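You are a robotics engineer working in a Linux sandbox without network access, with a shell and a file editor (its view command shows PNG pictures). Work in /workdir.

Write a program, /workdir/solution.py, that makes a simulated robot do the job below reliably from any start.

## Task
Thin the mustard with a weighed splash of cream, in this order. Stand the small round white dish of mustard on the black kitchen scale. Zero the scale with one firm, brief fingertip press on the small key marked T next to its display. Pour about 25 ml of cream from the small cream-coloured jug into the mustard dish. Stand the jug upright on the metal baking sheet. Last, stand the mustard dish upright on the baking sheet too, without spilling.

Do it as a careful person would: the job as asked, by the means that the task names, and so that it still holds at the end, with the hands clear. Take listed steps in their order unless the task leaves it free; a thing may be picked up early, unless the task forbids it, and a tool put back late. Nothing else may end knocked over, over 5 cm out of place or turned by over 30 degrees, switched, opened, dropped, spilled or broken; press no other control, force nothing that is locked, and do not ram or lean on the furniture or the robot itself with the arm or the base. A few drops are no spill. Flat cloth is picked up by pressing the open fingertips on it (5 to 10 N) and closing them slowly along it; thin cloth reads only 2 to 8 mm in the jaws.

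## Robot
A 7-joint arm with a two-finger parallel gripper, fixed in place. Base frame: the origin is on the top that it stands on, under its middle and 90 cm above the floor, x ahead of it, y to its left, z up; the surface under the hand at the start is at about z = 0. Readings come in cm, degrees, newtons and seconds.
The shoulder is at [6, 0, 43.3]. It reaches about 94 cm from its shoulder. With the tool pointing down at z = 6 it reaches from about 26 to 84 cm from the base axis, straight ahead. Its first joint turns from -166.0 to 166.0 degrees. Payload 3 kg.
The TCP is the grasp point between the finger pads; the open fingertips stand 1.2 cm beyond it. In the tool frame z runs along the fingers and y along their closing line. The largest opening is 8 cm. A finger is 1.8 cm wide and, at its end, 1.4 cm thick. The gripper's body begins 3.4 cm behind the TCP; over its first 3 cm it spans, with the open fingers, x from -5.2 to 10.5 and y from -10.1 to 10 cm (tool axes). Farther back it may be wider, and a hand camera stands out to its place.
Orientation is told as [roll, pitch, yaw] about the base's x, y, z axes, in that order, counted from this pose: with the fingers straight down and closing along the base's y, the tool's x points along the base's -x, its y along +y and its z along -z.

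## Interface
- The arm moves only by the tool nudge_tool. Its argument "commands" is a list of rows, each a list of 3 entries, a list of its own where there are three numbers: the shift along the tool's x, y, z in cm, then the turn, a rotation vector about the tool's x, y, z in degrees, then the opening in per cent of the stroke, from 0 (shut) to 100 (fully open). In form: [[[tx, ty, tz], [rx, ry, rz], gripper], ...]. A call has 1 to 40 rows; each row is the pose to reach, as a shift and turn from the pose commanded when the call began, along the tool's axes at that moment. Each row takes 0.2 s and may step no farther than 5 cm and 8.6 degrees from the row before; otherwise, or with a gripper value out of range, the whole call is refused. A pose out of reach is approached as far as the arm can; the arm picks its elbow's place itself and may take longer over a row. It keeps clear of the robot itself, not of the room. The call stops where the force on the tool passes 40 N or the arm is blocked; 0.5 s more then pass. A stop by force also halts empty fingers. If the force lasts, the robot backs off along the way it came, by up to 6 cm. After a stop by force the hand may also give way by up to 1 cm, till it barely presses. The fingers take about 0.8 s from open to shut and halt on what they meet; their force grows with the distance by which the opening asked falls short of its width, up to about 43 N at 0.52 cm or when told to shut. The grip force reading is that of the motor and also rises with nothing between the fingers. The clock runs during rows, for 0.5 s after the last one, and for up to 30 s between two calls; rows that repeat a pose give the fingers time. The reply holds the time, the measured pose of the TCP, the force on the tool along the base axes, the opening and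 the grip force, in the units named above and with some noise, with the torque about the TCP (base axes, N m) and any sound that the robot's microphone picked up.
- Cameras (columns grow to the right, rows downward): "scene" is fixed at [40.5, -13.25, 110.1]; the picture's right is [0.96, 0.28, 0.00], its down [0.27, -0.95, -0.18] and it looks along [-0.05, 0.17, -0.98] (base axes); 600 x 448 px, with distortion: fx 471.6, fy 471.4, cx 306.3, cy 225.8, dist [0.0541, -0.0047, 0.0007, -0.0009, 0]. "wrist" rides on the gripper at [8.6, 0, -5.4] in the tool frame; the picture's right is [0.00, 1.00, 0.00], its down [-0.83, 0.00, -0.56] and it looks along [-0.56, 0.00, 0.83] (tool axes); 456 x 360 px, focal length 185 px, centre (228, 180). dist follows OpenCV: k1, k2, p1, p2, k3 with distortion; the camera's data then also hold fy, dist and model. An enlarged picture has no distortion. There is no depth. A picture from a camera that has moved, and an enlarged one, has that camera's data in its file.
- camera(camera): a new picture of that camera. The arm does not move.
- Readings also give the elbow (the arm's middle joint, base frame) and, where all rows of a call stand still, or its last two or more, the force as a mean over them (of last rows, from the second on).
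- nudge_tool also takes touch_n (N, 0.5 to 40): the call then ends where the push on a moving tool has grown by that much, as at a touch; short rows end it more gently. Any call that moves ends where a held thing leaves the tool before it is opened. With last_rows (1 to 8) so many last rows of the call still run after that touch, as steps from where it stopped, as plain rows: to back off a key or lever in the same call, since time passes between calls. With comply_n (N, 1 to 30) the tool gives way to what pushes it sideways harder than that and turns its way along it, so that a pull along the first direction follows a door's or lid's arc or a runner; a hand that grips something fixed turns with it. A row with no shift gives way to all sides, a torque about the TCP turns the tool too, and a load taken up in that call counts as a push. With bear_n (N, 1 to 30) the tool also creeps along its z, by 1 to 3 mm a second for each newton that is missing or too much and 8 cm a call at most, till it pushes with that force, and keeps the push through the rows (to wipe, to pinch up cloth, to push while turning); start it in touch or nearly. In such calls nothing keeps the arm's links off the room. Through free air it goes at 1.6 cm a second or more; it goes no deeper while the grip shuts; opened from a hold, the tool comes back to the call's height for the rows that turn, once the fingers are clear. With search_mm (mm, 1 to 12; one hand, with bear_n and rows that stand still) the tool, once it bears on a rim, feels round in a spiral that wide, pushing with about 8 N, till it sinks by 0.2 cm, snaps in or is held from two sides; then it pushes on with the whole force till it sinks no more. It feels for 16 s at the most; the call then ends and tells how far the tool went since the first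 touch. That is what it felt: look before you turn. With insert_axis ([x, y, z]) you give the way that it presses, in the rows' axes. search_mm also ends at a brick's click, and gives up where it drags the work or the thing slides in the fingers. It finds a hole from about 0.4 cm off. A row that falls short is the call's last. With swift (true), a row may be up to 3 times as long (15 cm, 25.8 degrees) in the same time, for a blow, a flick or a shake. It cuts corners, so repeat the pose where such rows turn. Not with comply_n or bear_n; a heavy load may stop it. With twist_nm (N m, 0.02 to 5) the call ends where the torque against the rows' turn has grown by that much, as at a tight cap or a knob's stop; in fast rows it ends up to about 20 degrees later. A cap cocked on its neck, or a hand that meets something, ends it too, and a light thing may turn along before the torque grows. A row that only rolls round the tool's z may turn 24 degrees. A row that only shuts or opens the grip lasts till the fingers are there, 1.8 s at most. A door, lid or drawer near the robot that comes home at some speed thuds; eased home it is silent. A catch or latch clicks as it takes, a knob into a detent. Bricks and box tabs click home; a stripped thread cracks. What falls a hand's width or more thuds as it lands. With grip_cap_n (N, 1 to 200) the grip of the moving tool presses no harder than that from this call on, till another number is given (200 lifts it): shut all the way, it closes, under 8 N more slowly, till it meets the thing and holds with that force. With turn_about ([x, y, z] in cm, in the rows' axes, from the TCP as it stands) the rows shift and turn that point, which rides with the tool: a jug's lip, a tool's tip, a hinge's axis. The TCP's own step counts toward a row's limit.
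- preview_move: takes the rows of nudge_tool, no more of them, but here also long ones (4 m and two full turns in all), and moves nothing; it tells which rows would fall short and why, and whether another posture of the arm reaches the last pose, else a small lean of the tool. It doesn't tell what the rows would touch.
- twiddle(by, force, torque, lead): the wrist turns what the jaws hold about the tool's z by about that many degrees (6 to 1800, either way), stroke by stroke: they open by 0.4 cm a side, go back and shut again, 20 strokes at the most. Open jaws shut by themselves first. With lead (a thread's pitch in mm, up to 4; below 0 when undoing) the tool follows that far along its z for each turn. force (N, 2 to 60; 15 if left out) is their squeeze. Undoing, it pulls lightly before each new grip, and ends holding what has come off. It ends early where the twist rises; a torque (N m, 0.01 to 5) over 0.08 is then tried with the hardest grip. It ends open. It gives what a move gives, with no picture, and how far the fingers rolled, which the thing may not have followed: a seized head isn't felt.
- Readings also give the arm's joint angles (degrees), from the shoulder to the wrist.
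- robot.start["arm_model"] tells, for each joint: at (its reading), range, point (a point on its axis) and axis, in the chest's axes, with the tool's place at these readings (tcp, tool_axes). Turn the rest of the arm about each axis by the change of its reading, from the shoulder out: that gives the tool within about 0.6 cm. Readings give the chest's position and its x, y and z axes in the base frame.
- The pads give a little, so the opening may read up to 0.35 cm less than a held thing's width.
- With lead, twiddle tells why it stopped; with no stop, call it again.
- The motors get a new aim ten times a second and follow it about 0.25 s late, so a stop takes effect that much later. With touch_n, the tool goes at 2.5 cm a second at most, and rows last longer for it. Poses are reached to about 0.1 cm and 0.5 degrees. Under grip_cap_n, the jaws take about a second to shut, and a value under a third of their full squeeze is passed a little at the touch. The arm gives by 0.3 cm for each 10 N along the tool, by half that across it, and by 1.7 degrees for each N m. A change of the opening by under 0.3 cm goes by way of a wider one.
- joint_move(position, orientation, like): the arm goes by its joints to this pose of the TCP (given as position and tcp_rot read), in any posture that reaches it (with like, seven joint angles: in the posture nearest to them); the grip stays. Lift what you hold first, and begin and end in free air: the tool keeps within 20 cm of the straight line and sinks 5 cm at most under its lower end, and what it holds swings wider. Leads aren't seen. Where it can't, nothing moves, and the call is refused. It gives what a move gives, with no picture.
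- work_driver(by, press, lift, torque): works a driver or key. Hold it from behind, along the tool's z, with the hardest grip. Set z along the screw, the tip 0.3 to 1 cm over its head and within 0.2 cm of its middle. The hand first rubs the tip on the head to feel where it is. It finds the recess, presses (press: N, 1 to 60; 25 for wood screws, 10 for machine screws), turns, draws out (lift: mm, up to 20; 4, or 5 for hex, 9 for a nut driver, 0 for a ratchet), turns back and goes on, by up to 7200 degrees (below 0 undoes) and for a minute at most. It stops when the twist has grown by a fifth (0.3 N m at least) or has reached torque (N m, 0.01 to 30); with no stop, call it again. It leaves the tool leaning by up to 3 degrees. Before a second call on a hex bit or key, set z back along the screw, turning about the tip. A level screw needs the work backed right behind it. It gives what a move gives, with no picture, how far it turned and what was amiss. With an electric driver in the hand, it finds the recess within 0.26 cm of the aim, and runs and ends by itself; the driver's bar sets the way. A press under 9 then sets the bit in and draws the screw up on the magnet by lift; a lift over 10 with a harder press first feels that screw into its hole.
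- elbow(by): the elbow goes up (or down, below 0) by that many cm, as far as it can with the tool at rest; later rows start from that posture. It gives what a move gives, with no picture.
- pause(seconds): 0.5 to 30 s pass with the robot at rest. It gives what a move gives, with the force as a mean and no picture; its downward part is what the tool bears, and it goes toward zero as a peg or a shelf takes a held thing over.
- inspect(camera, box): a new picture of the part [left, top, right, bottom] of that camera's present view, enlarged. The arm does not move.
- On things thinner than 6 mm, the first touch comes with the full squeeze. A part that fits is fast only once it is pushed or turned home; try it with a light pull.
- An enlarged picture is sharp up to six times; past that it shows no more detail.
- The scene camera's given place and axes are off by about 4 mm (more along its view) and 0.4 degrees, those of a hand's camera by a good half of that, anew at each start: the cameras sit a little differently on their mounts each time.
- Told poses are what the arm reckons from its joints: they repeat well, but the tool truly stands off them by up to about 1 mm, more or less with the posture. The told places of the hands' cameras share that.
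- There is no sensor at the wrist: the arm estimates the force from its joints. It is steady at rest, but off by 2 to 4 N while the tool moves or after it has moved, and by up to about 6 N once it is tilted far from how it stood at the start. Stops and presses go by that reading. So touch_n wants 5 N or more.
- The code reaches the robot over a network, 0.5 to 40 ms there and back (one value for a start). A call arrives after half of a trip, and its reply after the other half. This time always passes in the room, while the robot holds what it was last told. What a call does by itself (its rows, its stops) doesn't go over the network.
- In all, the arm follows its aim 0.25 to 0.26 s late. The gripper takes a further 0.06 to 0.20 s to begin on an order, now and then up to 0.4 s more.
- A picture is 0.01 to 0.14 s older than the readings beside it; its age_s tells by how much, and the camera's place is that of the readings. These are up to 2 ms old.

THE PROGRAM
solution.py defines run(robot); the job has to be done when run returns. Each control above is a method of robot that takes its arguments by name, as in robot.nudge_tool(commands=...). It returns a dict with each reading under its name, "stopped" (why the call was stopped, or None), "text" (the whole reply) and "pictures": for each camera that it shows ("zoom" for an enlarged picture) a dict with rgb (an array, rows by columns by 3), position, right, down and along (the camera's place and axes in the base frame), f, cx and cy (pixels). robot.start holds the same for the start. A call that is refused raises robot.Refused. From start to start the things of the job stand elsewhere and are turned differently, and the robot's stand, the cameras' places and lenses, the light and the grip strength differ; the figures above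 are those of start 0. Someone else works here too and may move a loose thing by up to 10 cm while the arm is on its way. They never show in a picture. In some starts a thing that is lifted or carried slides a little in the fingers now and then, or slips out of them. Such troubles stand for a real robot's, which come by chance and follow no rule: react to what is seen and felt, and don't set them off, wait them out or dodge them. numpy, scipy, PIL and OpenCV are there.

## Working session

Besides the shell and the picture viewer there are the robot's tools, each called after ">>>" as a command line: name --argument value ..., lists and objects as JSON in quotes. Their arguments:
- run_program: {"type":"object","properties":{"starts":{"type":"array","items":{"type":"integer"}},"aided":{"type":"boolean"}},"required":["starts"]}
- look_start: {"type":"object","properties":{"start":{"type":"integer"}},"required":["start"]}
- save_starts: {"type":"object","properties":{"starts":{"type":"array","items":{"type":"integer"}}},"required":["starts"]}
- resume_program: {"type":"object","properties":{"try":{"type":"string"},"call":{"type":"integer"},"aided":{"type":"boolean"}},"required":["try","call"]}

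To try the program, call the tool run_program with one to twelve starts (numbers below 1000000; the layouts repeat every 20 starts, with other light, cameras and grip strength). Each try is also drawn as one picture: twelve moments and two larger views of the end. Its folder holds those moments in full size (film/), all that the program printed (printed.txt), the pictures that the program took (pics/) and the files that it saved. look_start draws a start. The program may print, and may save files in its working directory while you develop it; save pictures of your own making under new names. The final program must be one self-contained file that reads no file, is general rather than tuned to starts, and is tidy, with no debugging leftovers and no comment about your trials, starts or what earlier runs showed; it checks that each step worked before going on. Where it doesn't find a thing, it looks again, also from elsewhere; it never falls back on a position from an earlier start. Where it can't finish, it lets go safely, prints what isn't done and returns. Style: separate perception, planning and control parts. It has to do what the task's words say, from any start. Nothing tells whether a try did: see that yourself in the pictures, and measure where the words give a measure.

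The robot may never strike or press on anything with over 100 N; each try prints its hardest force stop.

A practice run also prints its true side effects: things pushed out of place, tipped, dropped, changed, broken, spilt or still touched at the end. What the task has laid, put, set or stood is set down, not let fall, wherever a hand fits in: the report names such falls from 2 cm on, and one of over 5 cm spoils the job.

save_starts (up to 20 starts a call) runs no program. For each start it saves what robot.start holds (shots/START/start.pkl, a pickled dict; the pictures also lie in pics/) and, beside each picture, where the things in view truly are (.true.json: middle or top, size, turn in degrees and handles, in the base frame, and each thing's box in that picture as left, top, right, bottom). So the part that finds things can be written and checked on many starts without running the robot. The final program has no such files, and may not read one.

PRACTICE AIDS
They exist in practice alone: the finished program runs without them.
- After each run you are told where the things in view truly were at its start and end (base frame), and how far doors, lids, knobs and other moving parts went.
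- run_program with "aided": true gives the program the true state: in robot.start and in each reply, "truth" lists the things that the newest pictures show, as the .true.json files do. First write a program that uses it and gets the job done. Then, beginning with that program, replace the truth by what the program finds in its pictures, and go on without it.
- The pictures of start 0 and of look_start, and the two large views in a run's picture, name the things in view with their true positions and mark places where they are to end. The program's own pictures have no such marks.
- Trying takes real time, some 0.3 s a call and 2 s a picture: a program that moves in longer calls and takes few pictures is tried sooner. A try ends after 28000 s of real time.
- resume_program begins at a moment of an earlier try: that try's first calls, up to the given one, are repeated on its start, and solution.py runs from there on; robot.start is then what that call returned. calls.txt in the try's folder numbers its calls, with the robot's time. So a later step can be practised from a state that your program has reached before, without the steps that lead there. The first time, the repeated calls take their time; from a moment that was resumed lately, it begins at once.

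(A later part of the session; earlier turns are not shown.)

```bash
cd /workdir && ls dev runs && wc -l dev/p*.py solution.py && tail -40 solution.py
```

```text
dev:
aided1.py
build.sh
cal0.npy
debug.py
digits.py
dv.py
ed.py
ev.py
exp_dip.py
exp_drop.py
exp_margin.py
exp_swing.py
kin.py
labels.pkl
lg
lib0.py
mont.py
off.pkl
p0_head.py
p1_shapes.py
p2_perception.py
p3_planning.py
p4_control.py
rects.pkl
shapefit.py
solution_v3.py
solution_v4.py
t_close.py
t_hand.py
truth.py
vis.py

runs:
002_start0
003_start0
004_start16
005_start16
006_start16
007_start1
007_start3
007_start5
007_start7
008_start0
008_start10
008_start11
008_start12
008_start13
008_start14
008_start15
008_start2
008_start4
008_start6
008_start8
008_start9
009_start26
009_start36
010_start40
010_start42
010_start43
010_start44
010_start46
010_start47
010_start49
010_start50
010_start52
010_start53
010_start54
010_start57
011_start41
011_start45
011_start48
011_start50
011_start51
011_start55
011_start58
011_start59
012_start49
013_start49
014_start49
015_start59
016_start26
016_start44
016_start45
016_start50
016_start57
016_start58
017_start58
018_start58
019_start58
    66 dev/p0_head.py
   185 dev/p1_shapes.py
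   298 dev/p2_perception.py
   285 dev/p3_planning.py
   447 dev/p4_control.py
  1374 solution.py
  2655 total
def _view_of2(self, picture, hulls=()):
    v = _view_of(self, picture, hulls); _log("   pic", _N[0]); _N[0] += 1
    _STATE.append(dict(hand=(self.arm.pose.p, self.arm.pose.yaw, self.arm.pose.pitch), width=self.arm.width, offset=self.offset, hulls=list(hulls)))
    return v
Camera.view_of = _view_of2
_ch = Worker.check_hold
def _ch2(self):
    h = self.hold; _ch(self)
    if np.abs(self.hold.foot - h.foot).max() > 1e-6 or self.hold.unseen: _log("   HOLD", _s(self.hold))
Worker.check_hold = _ch2
_nc = Scene.note_cover; _MAPS = []
def _nc2(self, *a):
    _nc(self, *a); _MAPS.append((self.bare.copy(), self.clutter.copy(), height_map(self.hulls()).astype(np.float16)))
Scene.note_cover = _nc2
_run = run
def run(robot):
    t = _time.process_time()
    try: _run(robot)
    finally:
        _pickle.dump(dict(state=_STATE, maps=_MAPS), open("state.pkl", "wb")); _log("cpu %.0f" % (_time.process_time() - t))


def run(robot):
    job = Job(robot); job.pressed = job.zeroed = True; arm = job.arm
    def truth():
        t = [t for t in robot.camera(camera="scene")["truth"] if "jug" in t["name"]]
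        return (t[0].get("tilt"), t[0].get("centre")) if t else -1
    count = [0]; check = job.check_hold
    def weak_check():
        if job.hold.shape is JUG:
            count[0] += 1
            if count[0] in CAPS:
                for cap in (CAPS[count[0]], 200):
                    arm.take(robot.nudge_tool(commands=[[[0.0] * 3, [0.0] * 3, 0.0]] * 5, grip_cap_n=cap))
        check()
        if job.hold.shape is JUG: print(count[0], "hand %.0f est %.0f" % (arm.pose.pitch, job.load.pitch), np.round(job.load([-1.87, 0, 5.0]), 1), truth())
    job.check_hold = weak_check
    print("finish:", job.finish(), job.cream)
    _pickle.dump(dict(state=_STATE, maps=_MAPS), open("state.pkl", "wb"))
CAPS = {2: 7, 3: 4}
```

```bash
cd /workdir && cat dev/p0_head.py dev/p3_planning.py
```

```text
"""Thin the mustard with a weighed splash of cream.

The file has four parts: the shapes of the things, perception (pictures in, poses and weights out),
planning (grasps, places and routes) and control (the arm, and the job's steps with their checks).
Lengths are in cm, angles in degrees and places in the base frame, unless a name says otherwise.
"""
from contextlib import suppress
from dataclasses import dataclass, replace
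from functools import cached_property
from itertools import product

import cv2
import numpy as np
from scipy.spatial.transform import Rotation

UP = np.array([0.0, 0.0, 1.0])
FLAT = np.array([1.0, 1.0, 0.0])


def heading(angle):
    """The level unit vector(s) at this angle from the base's x axis."""
    a = np.radians(angle)
    return np.stack([np.cos(a), np.sin(a), np.zeros_like(a)], -1)


def bearing(vector):
    return np.degrees(np.arctan2(vector[..., 1], vector[..., 0]))


def span(vector):
    """The level length of the vector(s)."""
    return np.hypot(vector[..., 0], vector[..., 1])


def wrap(angle):
    return (angle + 180.0) % 360.0 - 180.0


def turned(yaw, pitch=0.0):
    """Rotation(s) that dip the x axis by pitch and then swing it round the vertical by yaw."""
    yaw, pitch = np.broadcast_arrays(np.radians(yaw), np.radians(pitch))
    cy, sy, cp, sp = np.cos(yaw), np.sin(yaw), np.cos(pitch), np.sin(pitch)
    rows = [[cy * cp, -sy, cy * sp], [sy * cp, cy, sy * sp], [-sp, np.zeros_like(sp), cp]]
    return np.stack([np.stack(row, -1) for row in rows], -2)


@dataclass(frozen=True, eq=False)
class Pose:
    """A frame: its origin p, its yaw and its pitch. Calling it carries its own points over into the outer frame."""
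    p: np.ndarray
    yaw: float = 0.0
    pitch: float = 0.0

    @cached_property
    def axes(self):
        return turned(self.yaw, self.pitch)

    def __call__(self, points):
        return np.asarray(points) @ self.axes.T + self.p

    def own(self, points):
        """Points of the outer frame, told in this one."""
        return (np.asarray(points) - self.p) @ self.axes

    def shifted(self, by):
        return Pose(self.p + by, self.yaw, self.pitch)


# ---------------------------------------------------------------------------------------------------------------------
# Planning. A height map of the table rates grasps, places and routes.
# ---------------------------------------------------------------------------------------------------------------------

HOVER = 13.5            # with the TCP this high, the empty hand clears everything on the table
MOST_LEAN = 8.0         # how far the hand leans back to keep a carried thing level
MOST_DROOP = 46.0       # a jug that hangs more askew than this is close to running over
SAG = np.array([-4.0, 0.0, 2.9])  # how the foot of a thing shifts as it tips forward, by the sine of its tilt
CLUTTER_HEIGHT = 6.0    # taken for anything on the table that isn't a thing of the job
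EASY_REACH = 36.0       # nearer to the shoulder than this, the arm has to swing its elbow aside
FULL_REACH = 70.0       # farther from it than this, the arm is nearly stretched out
GROUND = np.dstack(np.meshgrid(np.arange(-30.0, 101.0), np.arange(-80.0, 91.0), 0.0))
SEARCH_SPOTS = SHOULDER + 38.0 * heading(np.array([35.0, -25.0, 80.0, -70.0, 5.0]))

# The way of the jug's lip: for each tilt, how far it is short of the dish's middle and above the dish's foot.
POUR_TILTS = 0.0, 30.0, 48.0, 56.0, 62.0
POUR_SHORT = 9.2, 4.5, 2.0, 0.8, 0.5
POUR_HEIGHT = 12.5, 10.7, 8.6, 7.4, 6.6
POUR_SIDES = 58.0, -58.0, 68.0, -68.0  # yaws of the jug against the scale's that keep the display in view


@dataclass(frozen=True)
class Pinch:
    """How a thing is taken and held."""
    points: tuple     # where the TCP may go, in the thing's frame
    lean: float       # how far the hand leans back from it
    opening: float    # to come down with, in per cent
    widths: tuple     # the least and the most that the shut jaws then read
    play: float       # how far the thing may sink in the fingers before it has to be taken anew
    clearance: float  # kept under it while it is carried, as it may sag


# The dish is taken by its wall, just above what is in it. The jug is taken by the top of its handle,
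# with a lean that keeps the display in view while pouring.
PINCHES = {DISH: Pinch(((0.0, 4.05, 3.05), (0.0, -4.05, 3.05)), 0.0, 30.0, (0.25, 0.8), 0.45, 2.6),
           JUG: Pinch(((-5.95, 0.0, 8.1),), 4.0, 50.0, (0.95, 1.6), 0.65, 3.0)}


@dataclass(frozen=True)
class Hold:
    """How a thing sits in the fingers."""
    shape: Vessel
    foot: np.ndarray    # in the hand's frame
    swing: float = 0.0  # about the fingers' closing line
    unseen: int = 0     # how many looks in a row have failed to confirm this

    @classmethod
    def between(cls, shape, hand, thing):
        return cls(shape, hand.own(thing.p), thing.pitch - hand.pitch)

    def thing_at(self, hand):
        return Pose(hand(self.foot), hand.yaw, hand.pitch + self.swing)

    def hand_at(self, thing):
        pitch = thing.pitch - self.swing
        return Pose(thing.p - turned(thing.yaw, pitch) @ self.foot, thing.yaw, pitch)

    @cached_property
    def hand(self):
        """The hand in the thing's frame."""
        return self.hand_at(Pose(np.zeros(3)))

    @property
    def droop(self):
        """The tilt that a thing is left with in the air: levelled after a large swing, it would only swing on."""
        return max(self.swing - MOST_LEAN, 0.0)

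    def hanging(self, place):
        """The thing's pose with that tilt, over a place and nowhere lower than it."""
        return Pose(place(np.sin(np.radians(self.droop)) * SAG), place.yaw, self.droop)

    @staticmethod
    def place_under(thing):
        """The place over which a thing hangs."""
        return Pose(Pose(thing.p, thing.yaw)(-np.sin(np.radians(thing.pitch)) * SAG), thing.yaw)

    @cached_property
    def wrist(self):
        return self.hand(25.0 * UP)

    @cached_property
    def underside(self):
        return np.vstack([self.shape.underside, self.hand(Hand.underside)])

    @property
    def looseness(self):
        """About 0 for a fresh hold, and over 1 once it is so poor that the thing should be taken anew."""
        pinch = PINCHES[self.shape]
        return max((self.hand.p[2] - pinch.points[0][2]) / pinch.play, self.droop / MOST_DROOP, self.unseen / 2.5)


def cells(points):
    """Column and row in GROUND of each point."""
    return np.round(points[..., :2] - GROUND[0, 0, :2]).astype(np.int32)


def widened(grid, margin):
    return cv2.dilate(grid.astype(np.float32), cv2.getStructuringElement(cv2.MORPH_ELLIPSE, (2 * margin + 1,) * 2))


def height_map(hulls):
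    heights = np.zeros(GROUND.shape[:2], np.float32)
    for hull in sorted(hulls, key=lambda hull: hull[:, 2].max()):
        cv2.fillConvexPoly(heights, cv2.convexHull(cells(hull)), float(hull[:, 2].max()))
    return heights


class Terrain:
    """A height map, widened by a narrow, a middling and a broad margin."""

    def __init__(self, heights):
        self.maps = np.array([widened(heights, margin) for margin in (1, 2, 4)])

    def depths(self, points):
        """For each margin and each cloud of points, how deep its deepest point lies in the terrain."""
        column, row = np.moveaxis(np.clip(cells(points), 0, np.array(GROUND.shape[1::-1]) - 1), -1, 0)
        return (self.maps[:, row, column] - points[..., 2]).max(-1)

    def crowding(self, points):
        return np.array([12.0, 4.0, 1.0]) @ np.clip(self.depths(points), 0.0, 2.0)


class Scene:
    """What has been seen of the table: the poses of the job's things that stand on it, bare wood, and clutter."""

    def __init__(self):
        self.poses = {}
        self.bare = np.zeros(GROUND.shape[:2], bool)
        self.clutter = np.zeros(GROUND.shape[:2], bool)

    def hulls(self, without=None):
        return [PLATFORM] + [pose(hull) for shape, pose in self.poses.items() if shape is not without for hull in shape.hulls]

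    def terrain(self, without=None):
        return Terrain(np.maximum(height_map(self.hulls(without)), CLUTTER_HEIGHT * self.clutter))

    def note_cover(self, seen, wood, clutter):
        covered = height_map(self.hulls()) > 0
        self.bare = np.where(seen, wood, self.bare) & ~covered
        self.clutter = np.where(seen, clutter, self.clutter) & ~covered

    def distrust_around(self, shape):
        """Stop counting on bare wood where this thing may have been moved to."""
        self.bare &= widened(height_map([self.poses[shape](hull) for hull in shape.hulls]), 10) == 0

    def over(self, point, support, margin=0.0):
        """Whether a point lies over the floor of the scale or the sheet, at least margin inside its edge."""
        return (support in self.poses and
                bool(np.all(np.abs(self.poses[support].own(point) - support.floor)[:2] < support.floor_size / 2 - margin)))

    def stands_on(self, shape, support):
        return shape in self.poses and self.over(self.poses[shape].p, support, 3.5)

    def under(self, point):
        """The point beneath this one on which a vessel would stand."""
        return point * FLAT + UP * max([support.floor[2] for support in (SCALE, SHEET) if self.over(point, support)] + [0.0])

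    def spots_on(self, support, shape):
        """Where to stand a thing: on the pan away from the display, or on one half of the sheet, near its middle."""
        if support is SCALE:
            return self.poses[SCALE](SCALE.floor + [[2.0, 0.0, 0.0]])
        spots = self.poses[SHEET](box((-8.0, 8.0), (-3.0, 0.0, 3.0), (SHEET.floor[2],)))
        room = span(spots - self.poses[JUG if shape is DISH else DISH].p)
        return spots[room >= min(14.0, room.max())]

    def bare_spots(self, near):
        """The nearest places on the table that are easy to reach and have room for a thing."""
        reach = span(GROUND - SHOULDER)
        good = (widened(~self.bare, 6) == 0) & (reach > EASY_REACH - 6.0) & (reach < FULL_REACH)
        spots = GROUND[::2, ::2][good[::2, ::2]]
        return spots[np.argsort(span(spots - near))[:60]]


def wound(yaw, point):
    """The same heading, counted so that the wrist can turn to it at this point."""
    middle = bearing(point - SHOULDER) + 45.0
    return middle + wrap(yaw - middle)


def strain(points, yaws):
    """How awkward the arm finds it to have its wrist at these points, with the hand at these yaws."""
    reach, twist = span(points - SHOULDER), yaws - bearing(points - SHOULDER)
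    return (0.4 * np.maximum(EASY_REACH - reach, 0.0) + 0.4 * np.maximum(reach - FULL_REACH, 0.0) +
            0.01 * np.abs(twist) + 0.2 * np.maximum(np.abs(twist - 45.0) - 135.0, 0.0))


def stance_cost(terrain, hold, thing):
    return terrain.crowding(thing(hold.underside)) + strain(thing(hold.wrist), thing.yaw)


def lookout(spot, height):
    """The hand's pose that has its camera at this height, looking at a spot on the table."""
    reach, yaw = span(spot - SHOULDER), bearing(spot - SHOULDER)
    eye_reach = np.clip(reach - 6.0, 30.0, 48.0)
    pitch = Hand.camera_lean - np.degrees(np.arctan2(reach - eye_reach, height))
    return Pose(SHOULDER + eye_reach * heading(yaw) + height * UP - turned(yaw, pitch) @ Hand.camera, yaw, pitch)


def hovering(hand, height=HOVER):
    return Pose(hand.p * FLAT + height * UP, hand.yaw, hand.pitch)


def plan_travel(start, goal):
    """The way of the empty hand between two poses above the things: out from the base, round it, and in again."""
    def polar(pose):
        return np.array([span(pose.p - SHOULDER), pose.p[2], bearing(pose.p - SHOULDER), pose.yaw, pose.pitch])

    def at_least(values, reach, height):
        return np.r_[np.maximum(values[:2], (reach, height)), values[2:]]

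    a, b = polar(start), polar(goal)
    corners = [a, at_least(a, EASY_REACH, 0.0), at_least(a, EASY_REACH, 16.0),
               at_least(b, EASY_REACH, 16.0), at_least(b, EASY_REACH, 0.0), b]
    steps = np.vstack([np.linspace(one, other, 16) for one, other in zip(corners, corners[1:])])
    return [Pose(SHOULDER + reach * heading(side) + z * UP, yaw, pitch) for reach, z, side, yaw, pitch in steps]


def plan_grasp(scene, shape):
    """The hold to take on a thing, and the thing's pose with the yaw that the hand then has.

    The dish may be taken from any side that keeps the fingers' closing line level.
    """
    terrain, pose, pinch = scene.terrain(shape), scene.poses[shape], PINCHES[shape]
    holds = [Hold(shape, -turned(0.0, pinch.lean) @ point, pinch.lean) for point in pinch.points]
    grasps = []
    for hold, turn in product(holds, np.arange(0.0, 360.0, 10.0) if shape is DISH else [0.0]):
        pitch, roll, _ = pose.pitch * heading(turn)
        if abs(roll) < 3.5:
            yaw = wound(pose.yaw + turn, Pose(pose.p, pose.yaw + turn)(hold.wrist))
            grasps.append((hold, Pose(pose.p, yaw, pitch)))
    return min(grasps, key=lambda grasp: stance_cost(terrain, *grasp))


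def plan_place(scene, hold, now, spots):
    """The best pose on one of these spots for a thing that is now in the hand."""
    terrain = scene.terrain()
    places = [Pose(spot, now.yaw + turn) for spot in spots for turn in np.arange(-120.0, 121.0, 15.0)]
    return min(places, key=lambda place: stance_cost(terrain, hold, place) + 0.1 * span(place.p - now.p)
               + 0.012 * abs(place.yaw - now.yaw))


def plan_route(scene, hold, start, goal):
    """The legs along which to carry a thing upright till it hangs over the goal: straight up, then a low, level curve."""
    terrain = scene.terrain()
    midway = Pose((start.p + goal.p) / 2, bearing(goal.p - start.p))
    t = np.linspace(0.0, 1.0, 41)

    def route(lead, bend, haste):
        places = np.stack([(1 - t) ** 2, 2 * t * (1 - t), t ** 2], 1) @ [start.p, midway([lead, bend, 0.0]), goal.p] * FLAT
        yaws = start.yaw + (goal.yaw - start.yaw) * (t + haste * t * (1 - t))
        cloud = hold.underside @ turned(yaws).transpose(0, 2, 1) + places[:, None]
        height = max(terrain.depths(cloud)[0].max(), goal.p[2]) + PINCHES[hold.shape].clearance
        cost = (span(np.diff(places, axis=0)).sum() + 6.0 * height + abs(haste) +
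                3.0 * terrain.crowding(cloud + (height - 1.0) * UP).mean() +
                10.0 * strain(places + turned(yaws) @ hold.wrist, yaws).mean())
        return cost, places + height * UP, yaws

    options = product((-12.0, 0.0, 12.0), np.arange(-42.0, 43.0, 6.0), (-1.0, 0.0, 1.0))
    _, places, yaws = min((route(*option) for option in options), key=lambda rated: rated[0])
    effort = np.cumsum(np.maximum(span(np.diff(places, axis=0)) / 16.0, np.abs(np.diff(yaws)) / 70.0))
    cuts = 1 + np.searchsorted(effort, np.linspace(0.0, effort[-1], int(effort[-1]) + 2)[1:-1])
    return [[Pose(places[k], yaws[k]) for k in leg] for leg in np.split(np.arange(len(t)), np.r_[1, cuts + 1]) if len(leg)]


def plan_presses(scene):
    """Poses of the shut hand with its fingertips on the scale's key, the best first."""
    terrain, scale = scene.terrain(), scene.poses[SCALE]
    point = scale(SCALE.key) + Hand.tip * UP
    hands = [Pose(point, wound(scale.yaw + turn, point)) for turn in (0.0, 35.0, -35.0, 70.0, -70.0)]
    return sorted(hands, key=lambda hand: terrain.crowding(hand(Hand.underside)) + strain(hand.p, hand.yaw))


def stand_by(scene, side):
    """Where the jug waits before a pour from this side, so that the camera sees the dish past it."""
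    dish = scene.poses[DISH].p
    yaw = wound(scene.poses[SCALE].yaw + side, dish)
    return Pose(Pose(dish, yaw)([-7.0, 12.0 * np.sign(side), 0.0]), yaw)


def pouring(dish, tilt):
    """The jug's pose at this tilt, pouring along the x axis of the dish's pose."""
    lip = dish([-np.interp(tilt, POUR_TILTS, POUR_SHORT), 0.0, np.interp(tilt, POUR_TILTS, POUR_HEIGHT)])
    return Pose(lip - turned(dish.yaw, tilt) @ JUG.lip, dish.yaw, tilt)
```

```bash
cd /workdir && cat dev/p4_control.py | head -520
```

```text
# ---------------------------------------------------------------------------------------------------------------------
# Control. Any step that goes amiss raises Trouble; the job then frees the hand, looks again and takes up what is left.
# ---------------------------------------------------------------------------------------------------------------------

# Paces: top speeds in cm/s and degrees/s.
BRISK, STEADY, GENTLE, CREEP = (22.0, 38.0), (12.0, 30.0), (6.0, 15.0), (1.6, 5.0)
ROW_TIME, ROWS_PER_CALL = 0.2, 40
TOOL_AXES = np.diag([-1.0, 1.0, -1.0])  # the robot's tool frame within the hand's frame used here

CREAM_GRAMS, CREAM_SLACK = 25, 2        # cream weighs about 1 g per ml
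GRAMS_PER_DEGREE = 5.0                  # what more tilt yields once the cream runs
SAFE_TILT, DRY_TILT, STEEPEST_TILT = 46.0, 56.0, 88.0
EMPTY = 0.15                            # shut jaws that read less hold nothing
MOST_TROUBLES = 12


class Trouble(Exception):
    """A step did not go as planned."""


class DeadEnd(Exception):
    """The job can't be finished."""


class Arm:
    """Moves the hand through poses, and checks that it got there."""

    def __init__(self, robot):
        self.robot, self.grip = robot, 100.0
        self.take(robot.start)

    def take(self, reply):
        self.reply, self.width, self.joints = reply, reply["gripper_width"], reply["joint angles"]
        self.axes = Rotation.from_euler("xyz", reply["tcp_rot"], degrees=True).as_matrix()
        position, x, y = np.array(reply["position"], float), self.axes[:, 0], self.axes[:, 1]
        rough_yaw = bearing(position - SHOULDER) - self.joints[6]
        yaw = rough_yaw + wrap(bearing(y) - 90.0 - rough_yaw)
        self.pose = Pose(position, yaw, np.degrees(np.arctan2(-x[2], x @ heading(yaw))))

    def nudge(self, poses, **guards):
        """One call with a row for each pose; tells whether it was stopped."""
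        tool = self.axes @ TOOL_AXES
        rows = [[((pose.p - self.pose.p) @ tool).tolist(),
                 Rotation.from_matrix(tool.T @ pose.axes @ TOOL_AXES).as_rotvec(degrees=True).tolist(), self.grip]
                for pose in poses]
        self.take(self.robot.nudge_tool(commands=rows, **guards))
        return bool(self.reply["stopped"])

    def glide(self, poses, pace, **guards):
        """Go through the poses with an eased start and end; tells whether the arm was stopped on the way."""
        knots = np.array([[*pose.p, pose.yaw, pose.pitch] for pose in [self.pose, *poses]])
        steps = np.diff(knots, axis=0)
        times = np.maximum(np.linalg.norm(steps[:, :3], axis=1) / pace[0], np.linalg.norm(steps[:, 3:], axis=1) / pace[1])
        clock = np.r_[0.0, np.cumsum(times + 1e-6)]
        t = np.r_[np.linspace(0.0, 1.0, int(1.5 * clock[-1] / ROW_TIME) + 2)[1:], 1.0]
        eased = np.stack([np.interp(t * t * (3 - 2 * t) * clock[-1], clock, column) for column in knots.T], -1)
        rows = [Pose(values[:3], *values[3:]) for values in eased]
        return any(self.nudge(rows[k:k + ROWS_PER_CALL], **guards) for k in range(0, len(rows), ROWS_PER_CALL))

    def move(self, poses, pace, **guards):
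        if self.glide(poses, pace, **guards):
            raise Trouble(self.reply["stopped"])
        goal = poses[-1]
        if np.linalg.norm(goal.p - self.pose.p) > 0.8 or np.abs(goal.axes - self.pose.axes).max() > 0.06:
            raise Trouble("the arm fell short of its aim")

    def set_grip(self, opening):
        self.grip = opening
        self.take(self.robot.nudge_tool(commands=[[[0.0] * 3, [0.0] * 3, opening]]))

    def pause(self, seconds):
        self.take(self.robot.pause(seconds=seconds))

    def rise(self, height=HOVER):
        if self.pose.p[2] < height - 0.5:
            self.glide([hovering(self.pose, height)], STEADY)

    def travel(self, goal, opening):
        """Take the empty hand to a pose above the things."""
        self.rise()
        self.grip = opening
        self.move(plan_travel(self.pose, goal), BRISK)

    def soar(self, goal):
        """Take the open hand to a pose high above the table, and get the arm out of any twisted posture on the way."""
        if abs(self.joints[4]) > 90.0:
            self.rise(30.0)
            self.straighten(goal)
        self.travel(goal, 100.0)
        if abs(self.joints[2]) > 35.0 or abs(self.joints[4]) > 60.0:
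            self.straighten(goal)

    def straighten(self, goal):
        """Go to a pose by the joints, to end with the elbow up and the wrist straight."""
        upright = [float(bearing(goal.p - SHOULDER)), 10.0, 0.0, 130.0, 0.0, 60.0, 0.0]
        orientation = Rotation.from_matrix(goal.axes).as_euler("xyz", degrees=True)
        with suppress(self.robot.Refused):
            self.take(self.robot.joint_move(position=goal.p.tolist(), orientation=orientation.tolist(), like=upright))


class Camera:
    """Takes views with the wrist camera, with the hand masked out and the camera's place corrected."""

    def __init__(self, robot, arm):
        self.robot, self.arm = robot, arm
        self.offset, self.trust = np.zeros(3), 0.5
        self.first_view, self.first_hand = self.view_of(robot.start["pictures"]["wrist"]), arm.pose

    def view_of(self, picture, hulls=()):
        hand = self.arm.pose
        if self.arm.width > 7.5:
            offset, score = camera_offset(picture, hand, self.arm.width)
            if score > self.trust:
                self.offset, self.trust = offset, score
        return View(picture, hand.axes @ self.offset, [hand(hull) for hull in Hand(self.arm.width).hulls] + list(hulls))

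    def view(self, hulls=()):
        return self.view_of(self.robot.camera(camera="wrist")["pictures"]["wrist"], hulls)

    def close_up(self, point, radius, hulls=()):
        """An enlarged view of what lies round a point, or None if the point is out of the picture."""
        corners = self.first_view.pixels(self.first_hand(self.arm.pose.own(point + ring(radius, 0.0))))
        size = self.first_view.rgb.shape[1::-1]
        if np.any(corners.mean(0) < 0) or np.any(corners.mean(0) > size):
            return None
        frame = np.clip([corners.min(0), corners.max(0)], 0, size).astype(int).ravel().tolist()
        return self.view_of(self.robot.inspect(camera="wrist", box=frame)["pictures"]["zoom"], hulls)


class Worker:
    """The skills that the job is made of: looking, picking, carrying, setting down and reading the scale."""

    def __init__(self, robot):
        self.arm = Arm(robot)
        self.camera = Camera(robot, self.arm)
        self.scene = Scene()
        self.hold = None
        self.doubted = set()

    @property
    def load(self):
        """The pose of the held thing."""
        return self.hold.thing_at(self.arm.pose)

    def load_hulls(self):
        return [self.load(hull) for hull in self.hold.shape.hulls] if self.hold else []

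    def find(self, view, shape, around, reach):
        """A thing's match in a view; a vessel is taken to stand on whatever lies beneath it."""
        support = self.scene.under if shape in PINCHES else (lambda point: point * FLAT)
        match = locate(view, shape, support(around), reach)
        if match and abs(support(match.pose.p)[2] - match.pose.p[2]) > 0.1:
            match = locate(view, shape, support(match.pose.p), 3.0)
        return match

    def look_down(self, spot, height):
        self.arm.soar(lookout(spot, height))
        return self.camera.view()

    def survey(self):
        """Look over the whole table, from further places too while a thing is missing."""
        earlier, scores, views = dict(self.scene.poses), {}, []
        for spot in SEARCH_SPOTS:
            views.append(self.look_down(spot, 52.0))
            for shape in THINGS:
                match = self.find(views[-1], shape, spot, 50.0)
                if match and match.score > scores.get(shape, 0.0):
                    known = shape in earlier and span(earlier[shape].p - match.pose.p) < 1.0
                    self.scene.poses[shape], scores[shape] = earlier[shape] if known else match.pose, match.score
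            if len(views) > 1 and len(scores) == len(THINGS):
                break
        self.scene.poses = {shape: self.scene.poses[shape] for shape in scores}
        for view in views:
            self.scene.note_cover(*table_cover(view, GROUND, self.scene.hulls()))
        missing = [shape for shape in THINGS if shape not in scores]
        if missing:
            raise DeadEnd("found no upright " + " and no ".join(shape.name for shape in missing))

    def observe(self, *wanted):
        """Look down on these things to learn just where they are, and note any other thing in view that has moved."""
        view = self.look_down(self.scene.poses[wanted[0]].p, 38.0)
        for shape in THINGS:
            before = self.scene.poses[shape].p
            match = self.find(view, shape, before, 14.0)
            if match and (shape in wanted or match.score > 0.6 and span(match.pose.p - before) > 2.0):
                self.scene.poses[shape] = match.pose
            elif shape in wanted:
                raise Trouble(f"the {shape.name} is not where it was")
        self.scene.note_cover(*table_cover(view, GROUND, self.scene.hulls()))

    def doubt(self, shape):
        """Break off to look whether a thing has been moved, unless that was done for it before."""
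        if shape not in self.doubted:
            self.doubted.add(shape)
            self.scene.distrust_around(shape)
            raise Trouble(f"the {shape.name} may have been moved")

    def approach(self, shape):
        """Hover over a thing, ready to come down on it. Tells the hold to take, and the thing's pose as seen from there."""
        for _ in range(2):
            hold, expected = plan_grasp(self.scene, shape)
            self.arm.travel(hovering(hold.hand_at(expected)), PINCHES[shape].opening)
            view = self.camera.view()
            pose = close_pose(view, shape, expected, shape.least_close_score)
            if pose:
                return hold, pose
            if shape is DISH:
                self.scene.poses[DISH] = perched_pose(view, expected)
        raise Trouble(f"the {shape.name} is not where it was")

    def pick(self, shape):
        self.observe(shape)
        hold, pose = self.approach(shape)
        hand = hold.hand_at(pose)
        self.arm.move([hovering(hand)], GENTLE)
        self.arm.move([hand], GENTLE, touch_n=9.0)
        self.arm.set_grip(0.0)
        thinnest, thickest = PINCHES[shape].widths
        if not thinnest < self.arm.width < thickest:
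            self.arm.set_grip(PINCHES[shape].opening)
            raise Trouble(f"the fingers missed the {shape.name}")
        self.hold = Hold.between(shape, self.arm.pose, gripped_pose(self.camera.view(), shape, pose))
        del self.scene.poses[shape]

    def check_hold(self):
        """See whether the thing is still in the fingers, and how it hangs there."""
        shape, hand, expected = self.hold.shape, self.arm.pose, self.load
        if self.arm.width < EMPTY:
            raise Trouble(f"the {shape.name} slipped out of the fingers")
        pose = held_pose(self.camera.view(), shape, expected, hand(Hand.pivot))
        if pose is None:
            self.hold = replace(self.hold, unseen=self.hold.unseen + 1)
        else:
            moved = np.linalg.norm(pose.p - expected.p) > 0.3 or abs(pose.pitch - expected.pitch) > 2.5
            self.hold = Hold.between(shape, hand, pose if moved else expected)

    def move_load(self, poses, pace, most_looseness=np.inf):
        self.arm.move([self.hold.hand_at(pose) for pose in poses], pace)
        self.check_hold()
        if self.hold.looseness > most_looseness:
            raise Trouble(f"the {self.hold.shape.name} has slid in the fingers")

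    def carry(self, goal, most_looseness=np.inf):
        """Bring the held thing over the goal, leg by leg. On the last leg, a slide is put up with."""
        legs = plan_route(self.scene, self.hold, self.hold.place_under(self.load), goal)
        for leg in legs:
            pace, limit = GENTLE if leg is legs[0] else STEADY, np.inf if leg in (legs[0], legs[-1]) else most_looseness
            self.move_load([self.hold.hanging(place) for place in leg], pace, limit)

    def lower(self, goal):
        """Creep down with the held thing upright, to a little under the goal; tells whether it met something."""
        depth = max(0.8, goal.p[2] - self.load.p[2] + 1.0)
        return self.arm.glide([self.hold.hand_at(goal.shifted(-depth * UP))], CREEP, touch_n=6.0)

    def set_down(self, goal):
        """Level the held thing just over the goal, lower it till it is felt and seen to stand, and let go."""
        self.move_load([goal.shifted(1.2 * UP)], GENTLE)
        for _ in range(4):
            touched = self.lower(goal)
            self.check_hold()
            if touched and abs(self.load.pitch) < 6.0:
                if self.load.p[2] > goal.p[2] + 0.8:
                    raise Trouble(f"something lies under the {self.hold.shape.name}")
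                return self.release()
        raise Trouble(f"the {self.hold.shape.name} would not stand")

    def release(self):
        self.scene.poses[self.hold.shape] = Pose(self.scene.under(self.load.p), self.load.yaw)
        self.arm.set_grip(PINCHES[self.hold.shape].opening)
        self.hold = None
        self.arm.rise()

    def stand_on(self, support, most_looseness=np.inf):
        """Stand the held thing on the scale or the sheet, and look whether it is there."""
        shape = self.hold.shape
        goal = plan_place(self.scene, self.hold, self.load, self.scene.spots_on(support, shape))
        self.carry(goal, most_looseness)
        if not still_there(self.camera.view(self.load_hulls()), support, self.scene.poses[support]):
            self.doubt(support)
        self.set_down(goal)
        self.observe(support, shape)
        if not self.scene.stands_on(shape, support):
            raise Trouble(f"the {shape.name} is not on the {support.name}")

    def free_hand(self):
        """Set down whatever is in the fingers, on bare table if that can be done, and else right where it is."""
        spots = self.scene.bare_spots(self.arm.pose.p)
        if self.hold and self.arm.width > EMPTY and len(spots):
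            with suppress(Trouble, self.arm.robot.Refused):
                goal = plan_place(self.scene, self.hold, self.load, spots)
                self.carry(goal)
                self.set_down(goal)
        if self.hold and self.arm.width > EMPTY:
            below = Pose(self.scene.under(self.load.p) - UP, self.load.yaw)
            self.arm.glide([self.hold.hand_at(below)], GENTLE, touch_n=6.0)
            self.release()
        self.hold = None
        self.arm.rise()

    def read_scale(self):
        """The grams on the display a moment from now; None if it can't be read from here."""
        scale = self.scene.poses[SCALE]
        for _ in range(3):
            self.arm.pause(0.8)
            view = self.camera.close_up(scale(SCALE.display.middle), 4.5, self.load_hulls())
            grams = read_display(view, scale) if view else None
            if grams is not None:
                return grams
        return None

    def weigh(self):
        """The grams on the display once it has settled, or None."""
        before, grams = np.inf, self.read_scale()
        for _ in range(6):
            if grams not in (None, before):
                before, grams = grams, self.read_scale()
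        return grams


class Job(Worker):
    """The steps of the job. Each starts from what has been seen, so it can be taken up again after a trouble."""

    def __init__(self, robot):
        super().__init__(robot)
        self.pressed, self.zeroed, self.cream = False, False, 0
        self.sides = list(POUR_SIDES)

    @property
    def poured(self):
        return self.cream >= CREAM_GRAMS - CREAM_SLACK

    def steps_left(self):
        poured = self.poured
        steps = [("stand the mustard dish on the scale", self.dish_to_scale, poured or self.scene.stands_on(DISH, SCALE)),
                 ("zero the scale", self.zero_scale, self.zeroed),
                 ("pour the cream", self.pour_cream, poured),
                 ("stand the jug on the baking sheet", self.jug_to_sheet, poured and self.scene.stands_on(JUG, SHEET)),
                 ("stand the dish on the baking sheet", self.dish_to_sheet, poured and self.scene.stands_on(DISH, SHEET))]
        return [(words, step) for words, step, done in steps if not done]

    def dish_to_scale(self):
        self.pick(DISH)
        self.stand_on(SCALE, 1.0)

    def weigh_over_key(self, presses):
        """The first of these pressing poses from above which the display can be read, and what it shows."""
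        for hand in presses:
            self.arm.travel(hovering(hand), 0.0)
            grams = self.weigh()
            if grams is not None:
                return hand, grams
        raise Trouble("the display can't be read")

    def zero_scale(self):
        presses = plan_presses(self.scene)
        hand, grams = self.weigh_over_key(presses)
        if grams == 0 and not self.pressed:
            self.doubt(DISH)
        if grams != 0 or not self.pressed:
            self.arm.move([hand.shifted(0.8 * UP)], GENTLE, touch_n=9.0)
            heights = 0.5, 0.2, -0.1, -0.4, -0.7, -1.0, 0.3, 1.8
            self.arm.nudge([hand.shifted(height * UP) for height in heights], touch_n=6.0, last_rows=2)
            self.pressed = True
            _, grams = self.weigh_over_key(presses[presses.index(hand):])
        if grams != 0:
            raise Trouble(f"the scale shows {grams} g after the press")
        self.zeroed = True

    def pour_cream(self):
        self.pick(JUG)
        waiting = stand_by(self.scene, self.sides[0])
        self.carry(waiting, 1.0)
        dish = close_pose(self.camera.view(self.load_hulls()), DISH, Pose(self.scene.poses[DISH].p, waiting.yaw), 0.5)
        if dish is None:
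            self.scene.distrust_around(SCALE)
            raise Trouble(f"the {DISH.name} is not where it was")
        self.move_load([pouring(dish, self.hold.droop)], STEADY, 1.0)
        try:
            for tilt in (max(30.0, self.hold.droop), SAFE_TILT, DRY_TILT):
                self.tilt_jug(dish, tilt, 1.4)
            self.meter(dish)
            self.tilt_jug(dish, SAFE_TILT)
            self.cream = self.weigh() or self.cream
        finally:
            if self.arm.width > EMPTY:
                self.tilt_jug(dish, self.hold.droop)
        if not self.poured:
            raise Trouble(f"only {self.cream} g of cream is in the dish")

    def tilt_jug(self, dish, tilt, most_looseness=np.inf):
        self.move_load([pouring(dish, between) for between in np.linspace(self.load.pitch, tilt, 12)[1:]], GENTLE, most_looseness)

    def meter(self, dish):
        """Tilt the jug a little further whenever the scale stands still, till the cream is in."""
        tilt = DRY_TILT
        while self.cream < CREAM_GRAMS - 1:
            grams = self.read_scale()
            if grams is None:
                self.sides.append(self.sides.pop(0))
                raise Trouble("the display can't be read")
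            if grams < -CREAM_SLACK:
                raise Trouble("the dish is off the scale")
            if tilt > STEEPEST_TILT:
                raise DeadEnd("no more cream comes out of the jug")
            if grams == self.cream:
                tilt += np.clip(0.7 * (CREAM_GRAMS - grams) / GRAMS_PER_DEGREE, 0.3, 2.0)
                self.arm.move([self.hold.hand_at(pouring(dish, tilt))], CREEP)
            self.cream = grams

    def jug_to_sheet(self):
        if self.hold is None:
            self.pick(JUG)
        self.stand_on(SHEET)

    def dish_to_sheet(self):
        self.pick(DISH)
        self.stand_on(SHEET)
        self.observe(SHEET, DISH, JUG)

    def finish(self):
        """Work through the steps, starting afresh from a look at the table after each trouble. Tells what stopped it."""
        hitch = None
        for _ in range(MOST_TROUBLES):
            try:
                self.free_hand()
                self.survey()
                while self.steps_left():
                    self.steps_left()[0][1]()
                return None
            except (Trouble, self.arm.robot.Refused) as trouble:
                hitch = trouble
            except DeadEnd as dead_end:
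                return dead_end
        return hitch


def run(robot):
    job = Job(robot)
    hitch = job.finish()
    if hitch is None:
        print(f"Done: {job.cream} g of cream is in the mustard; the jug and the dish stand on the baking sheet.")
        return
    with suppress(robot.Refused):
        job.free_hand()
    print(f"Stopped, as {hitch}. Not done: " + "; ".join(words for words, _ in job.steps_left()) + ".")
```

>>> resume_program --try "016_start58" --call 42 --aided true

```text
start 58: the program ran to its end; ended at 331 s after 177 calls; force stops 0; side effects: none; picture: runs/020_start58/film.png
truly, at the start (base frame, cm): mustard dish middle [53.6, 38.3, 1.6], turned 156.0 degrees; kitchen scale pan top [54.8, 22.0, 1.8], turned -90.0 degrees; kitchen scale tare button middle [44.4, 16.5, 1.9], slid to -0.0 (shut 0.0, open 0.2); milk jug middle [39.9, 43.1, 5.0], turned 137.0 degrees; baking sheet top [48.5, -4.5, 0.4], turned 0.0 degrees; baking sheet middle [48.5, -4.5, 0.9], turned 0.0 degrees; kitchen scale middle [53.0, 22.0, 0.9], turned -90.0 degrees; whisk middle [25.0, -5.5, 2.7], turned -87.0 degrees; spoon middle [24.5, 16.5, 0.9], turned 6.0 degrees; teaspoon middle [22.5, 12.0, 0.7], turned -2.0 degrees
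truly, at the end (base frame, cm): mustard dish middle [40.9, -4.4, 2.0], turned 129.0 degrees; kitchen scale pan top [54.8, 22.0, 1.8], turned -90.0 degrees; kitchen scale tare button middle [44.4, 16.5, 1.9], slid to -0.0 (shut 0.0, open 0.2); milk jug middle [55.2, -3.3, 5.4], turned -123.0 degrees; baking sheet top [48.5, -4.5, 0.4], turned 0.0 degrees; baking sheet middle [48.5, -4.5, 0.9], turned 0.0 degrees; whisk middle [25.0, -5.5, 2.7], turned -87.0 degrees; kitchen scale middle [53.0, 22.0, 0.9], turned -90.0 degrees; tongs middle [18.9, -6.2, 1.5], turned -92.0 degrees; teaspoon middle [22.5, 12.0, 0.7], turned -2.0 degrees; spoon middle [24.5, 16.5, 0.9], turned 6.0 degrees
truly, parts that move: kitchen scale tare button slides from 0 (shut) to 2 (open) mm: -0 at the start, -0 to -0 on the way, -0 at the end
1 hand -4 est 0 [39.7 43.1  9.8] (1, [39.8, 43.2, 9.8])
2 hand -4 est 37 [37.2 32.9  7.9] (39, [37.3, 32.9, 7.9])
3 hand -8 est 47 [41.6 20.2 11. ] (49, [41.6, 20.3, 11.1])
4 hand -8 est 47 [51.5 13.6 11.3] (49, [51.6, 13.7, 11.5])
trouble: pour_cream the jug has slid in the fingers
5 hand -8 est 47 [51.5 13.5 14.8] (49, [51.6, 13.6, 14.9])
6 hand -8 est 47 [58.4 28.5 14.8] (49, [58.5, 28.5, 14.9])
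7 hand -8 est 47 [53.5 40.1 14.4] (50, [53.6, 40.1, 14.5])
8 hand -55 est 0 [52.1 40.   6.2] (3, [52.1, 40.1, 6.4])
9 hand -55 est -0 [52.2 40.   5. ] (2, [52.1, 40.1, 5.2])
10 hand -4 est -0 [51.8 40.   9.8] (1, [51.8, 40.1, 9.9])
11 hand -4 est 0 [47.4 30.5  9.8] (0, [47.4, 30.5, 9.9])
12 hand -4 est -0 [41.8 20.6  9.8] (0, [41.8, 20.5, 9.8])
13 hand -4 est 0 [48.9  9.1  9.4] (0, [48.8, 9.1, 9.4])
14 hand 26 est 30 [50.4 11.8 11. ] (30, [50.3, 11.7, 11.1])
15 hand 42 est 46 [51.5 13.5 11.4] (46, [51.5, 13.4, 11.4])
16 hand 52 est 56 [52.4 14.9 11.1] (56, [52.4, 14.9, 11.1])
17 hand 43 est 46 [51.5 13.4 11.3] (47, [51.5, 13.4, 11.3])
18 hand -4 est -0 [48.8  9.2  9.4] (0, [48.8, 9.2, 9.4])
19 hand -4 est 0 [48.8  9.2  9.8] (1, [48.8, 9.2, 9.8])
20 hand -4 est -0 [55.2 -3.2  9.7] (0, [55.2, -3.2, 9.8])
21 hand -4 est -0 [55.2 -3.2  6.6] (0, [55.1, -3.2, 6.6])
22 hand -4 est -0 [55.2 -3.2  5.4] (0, [55.2, -3.2, 5.4])
finish: None 25
```

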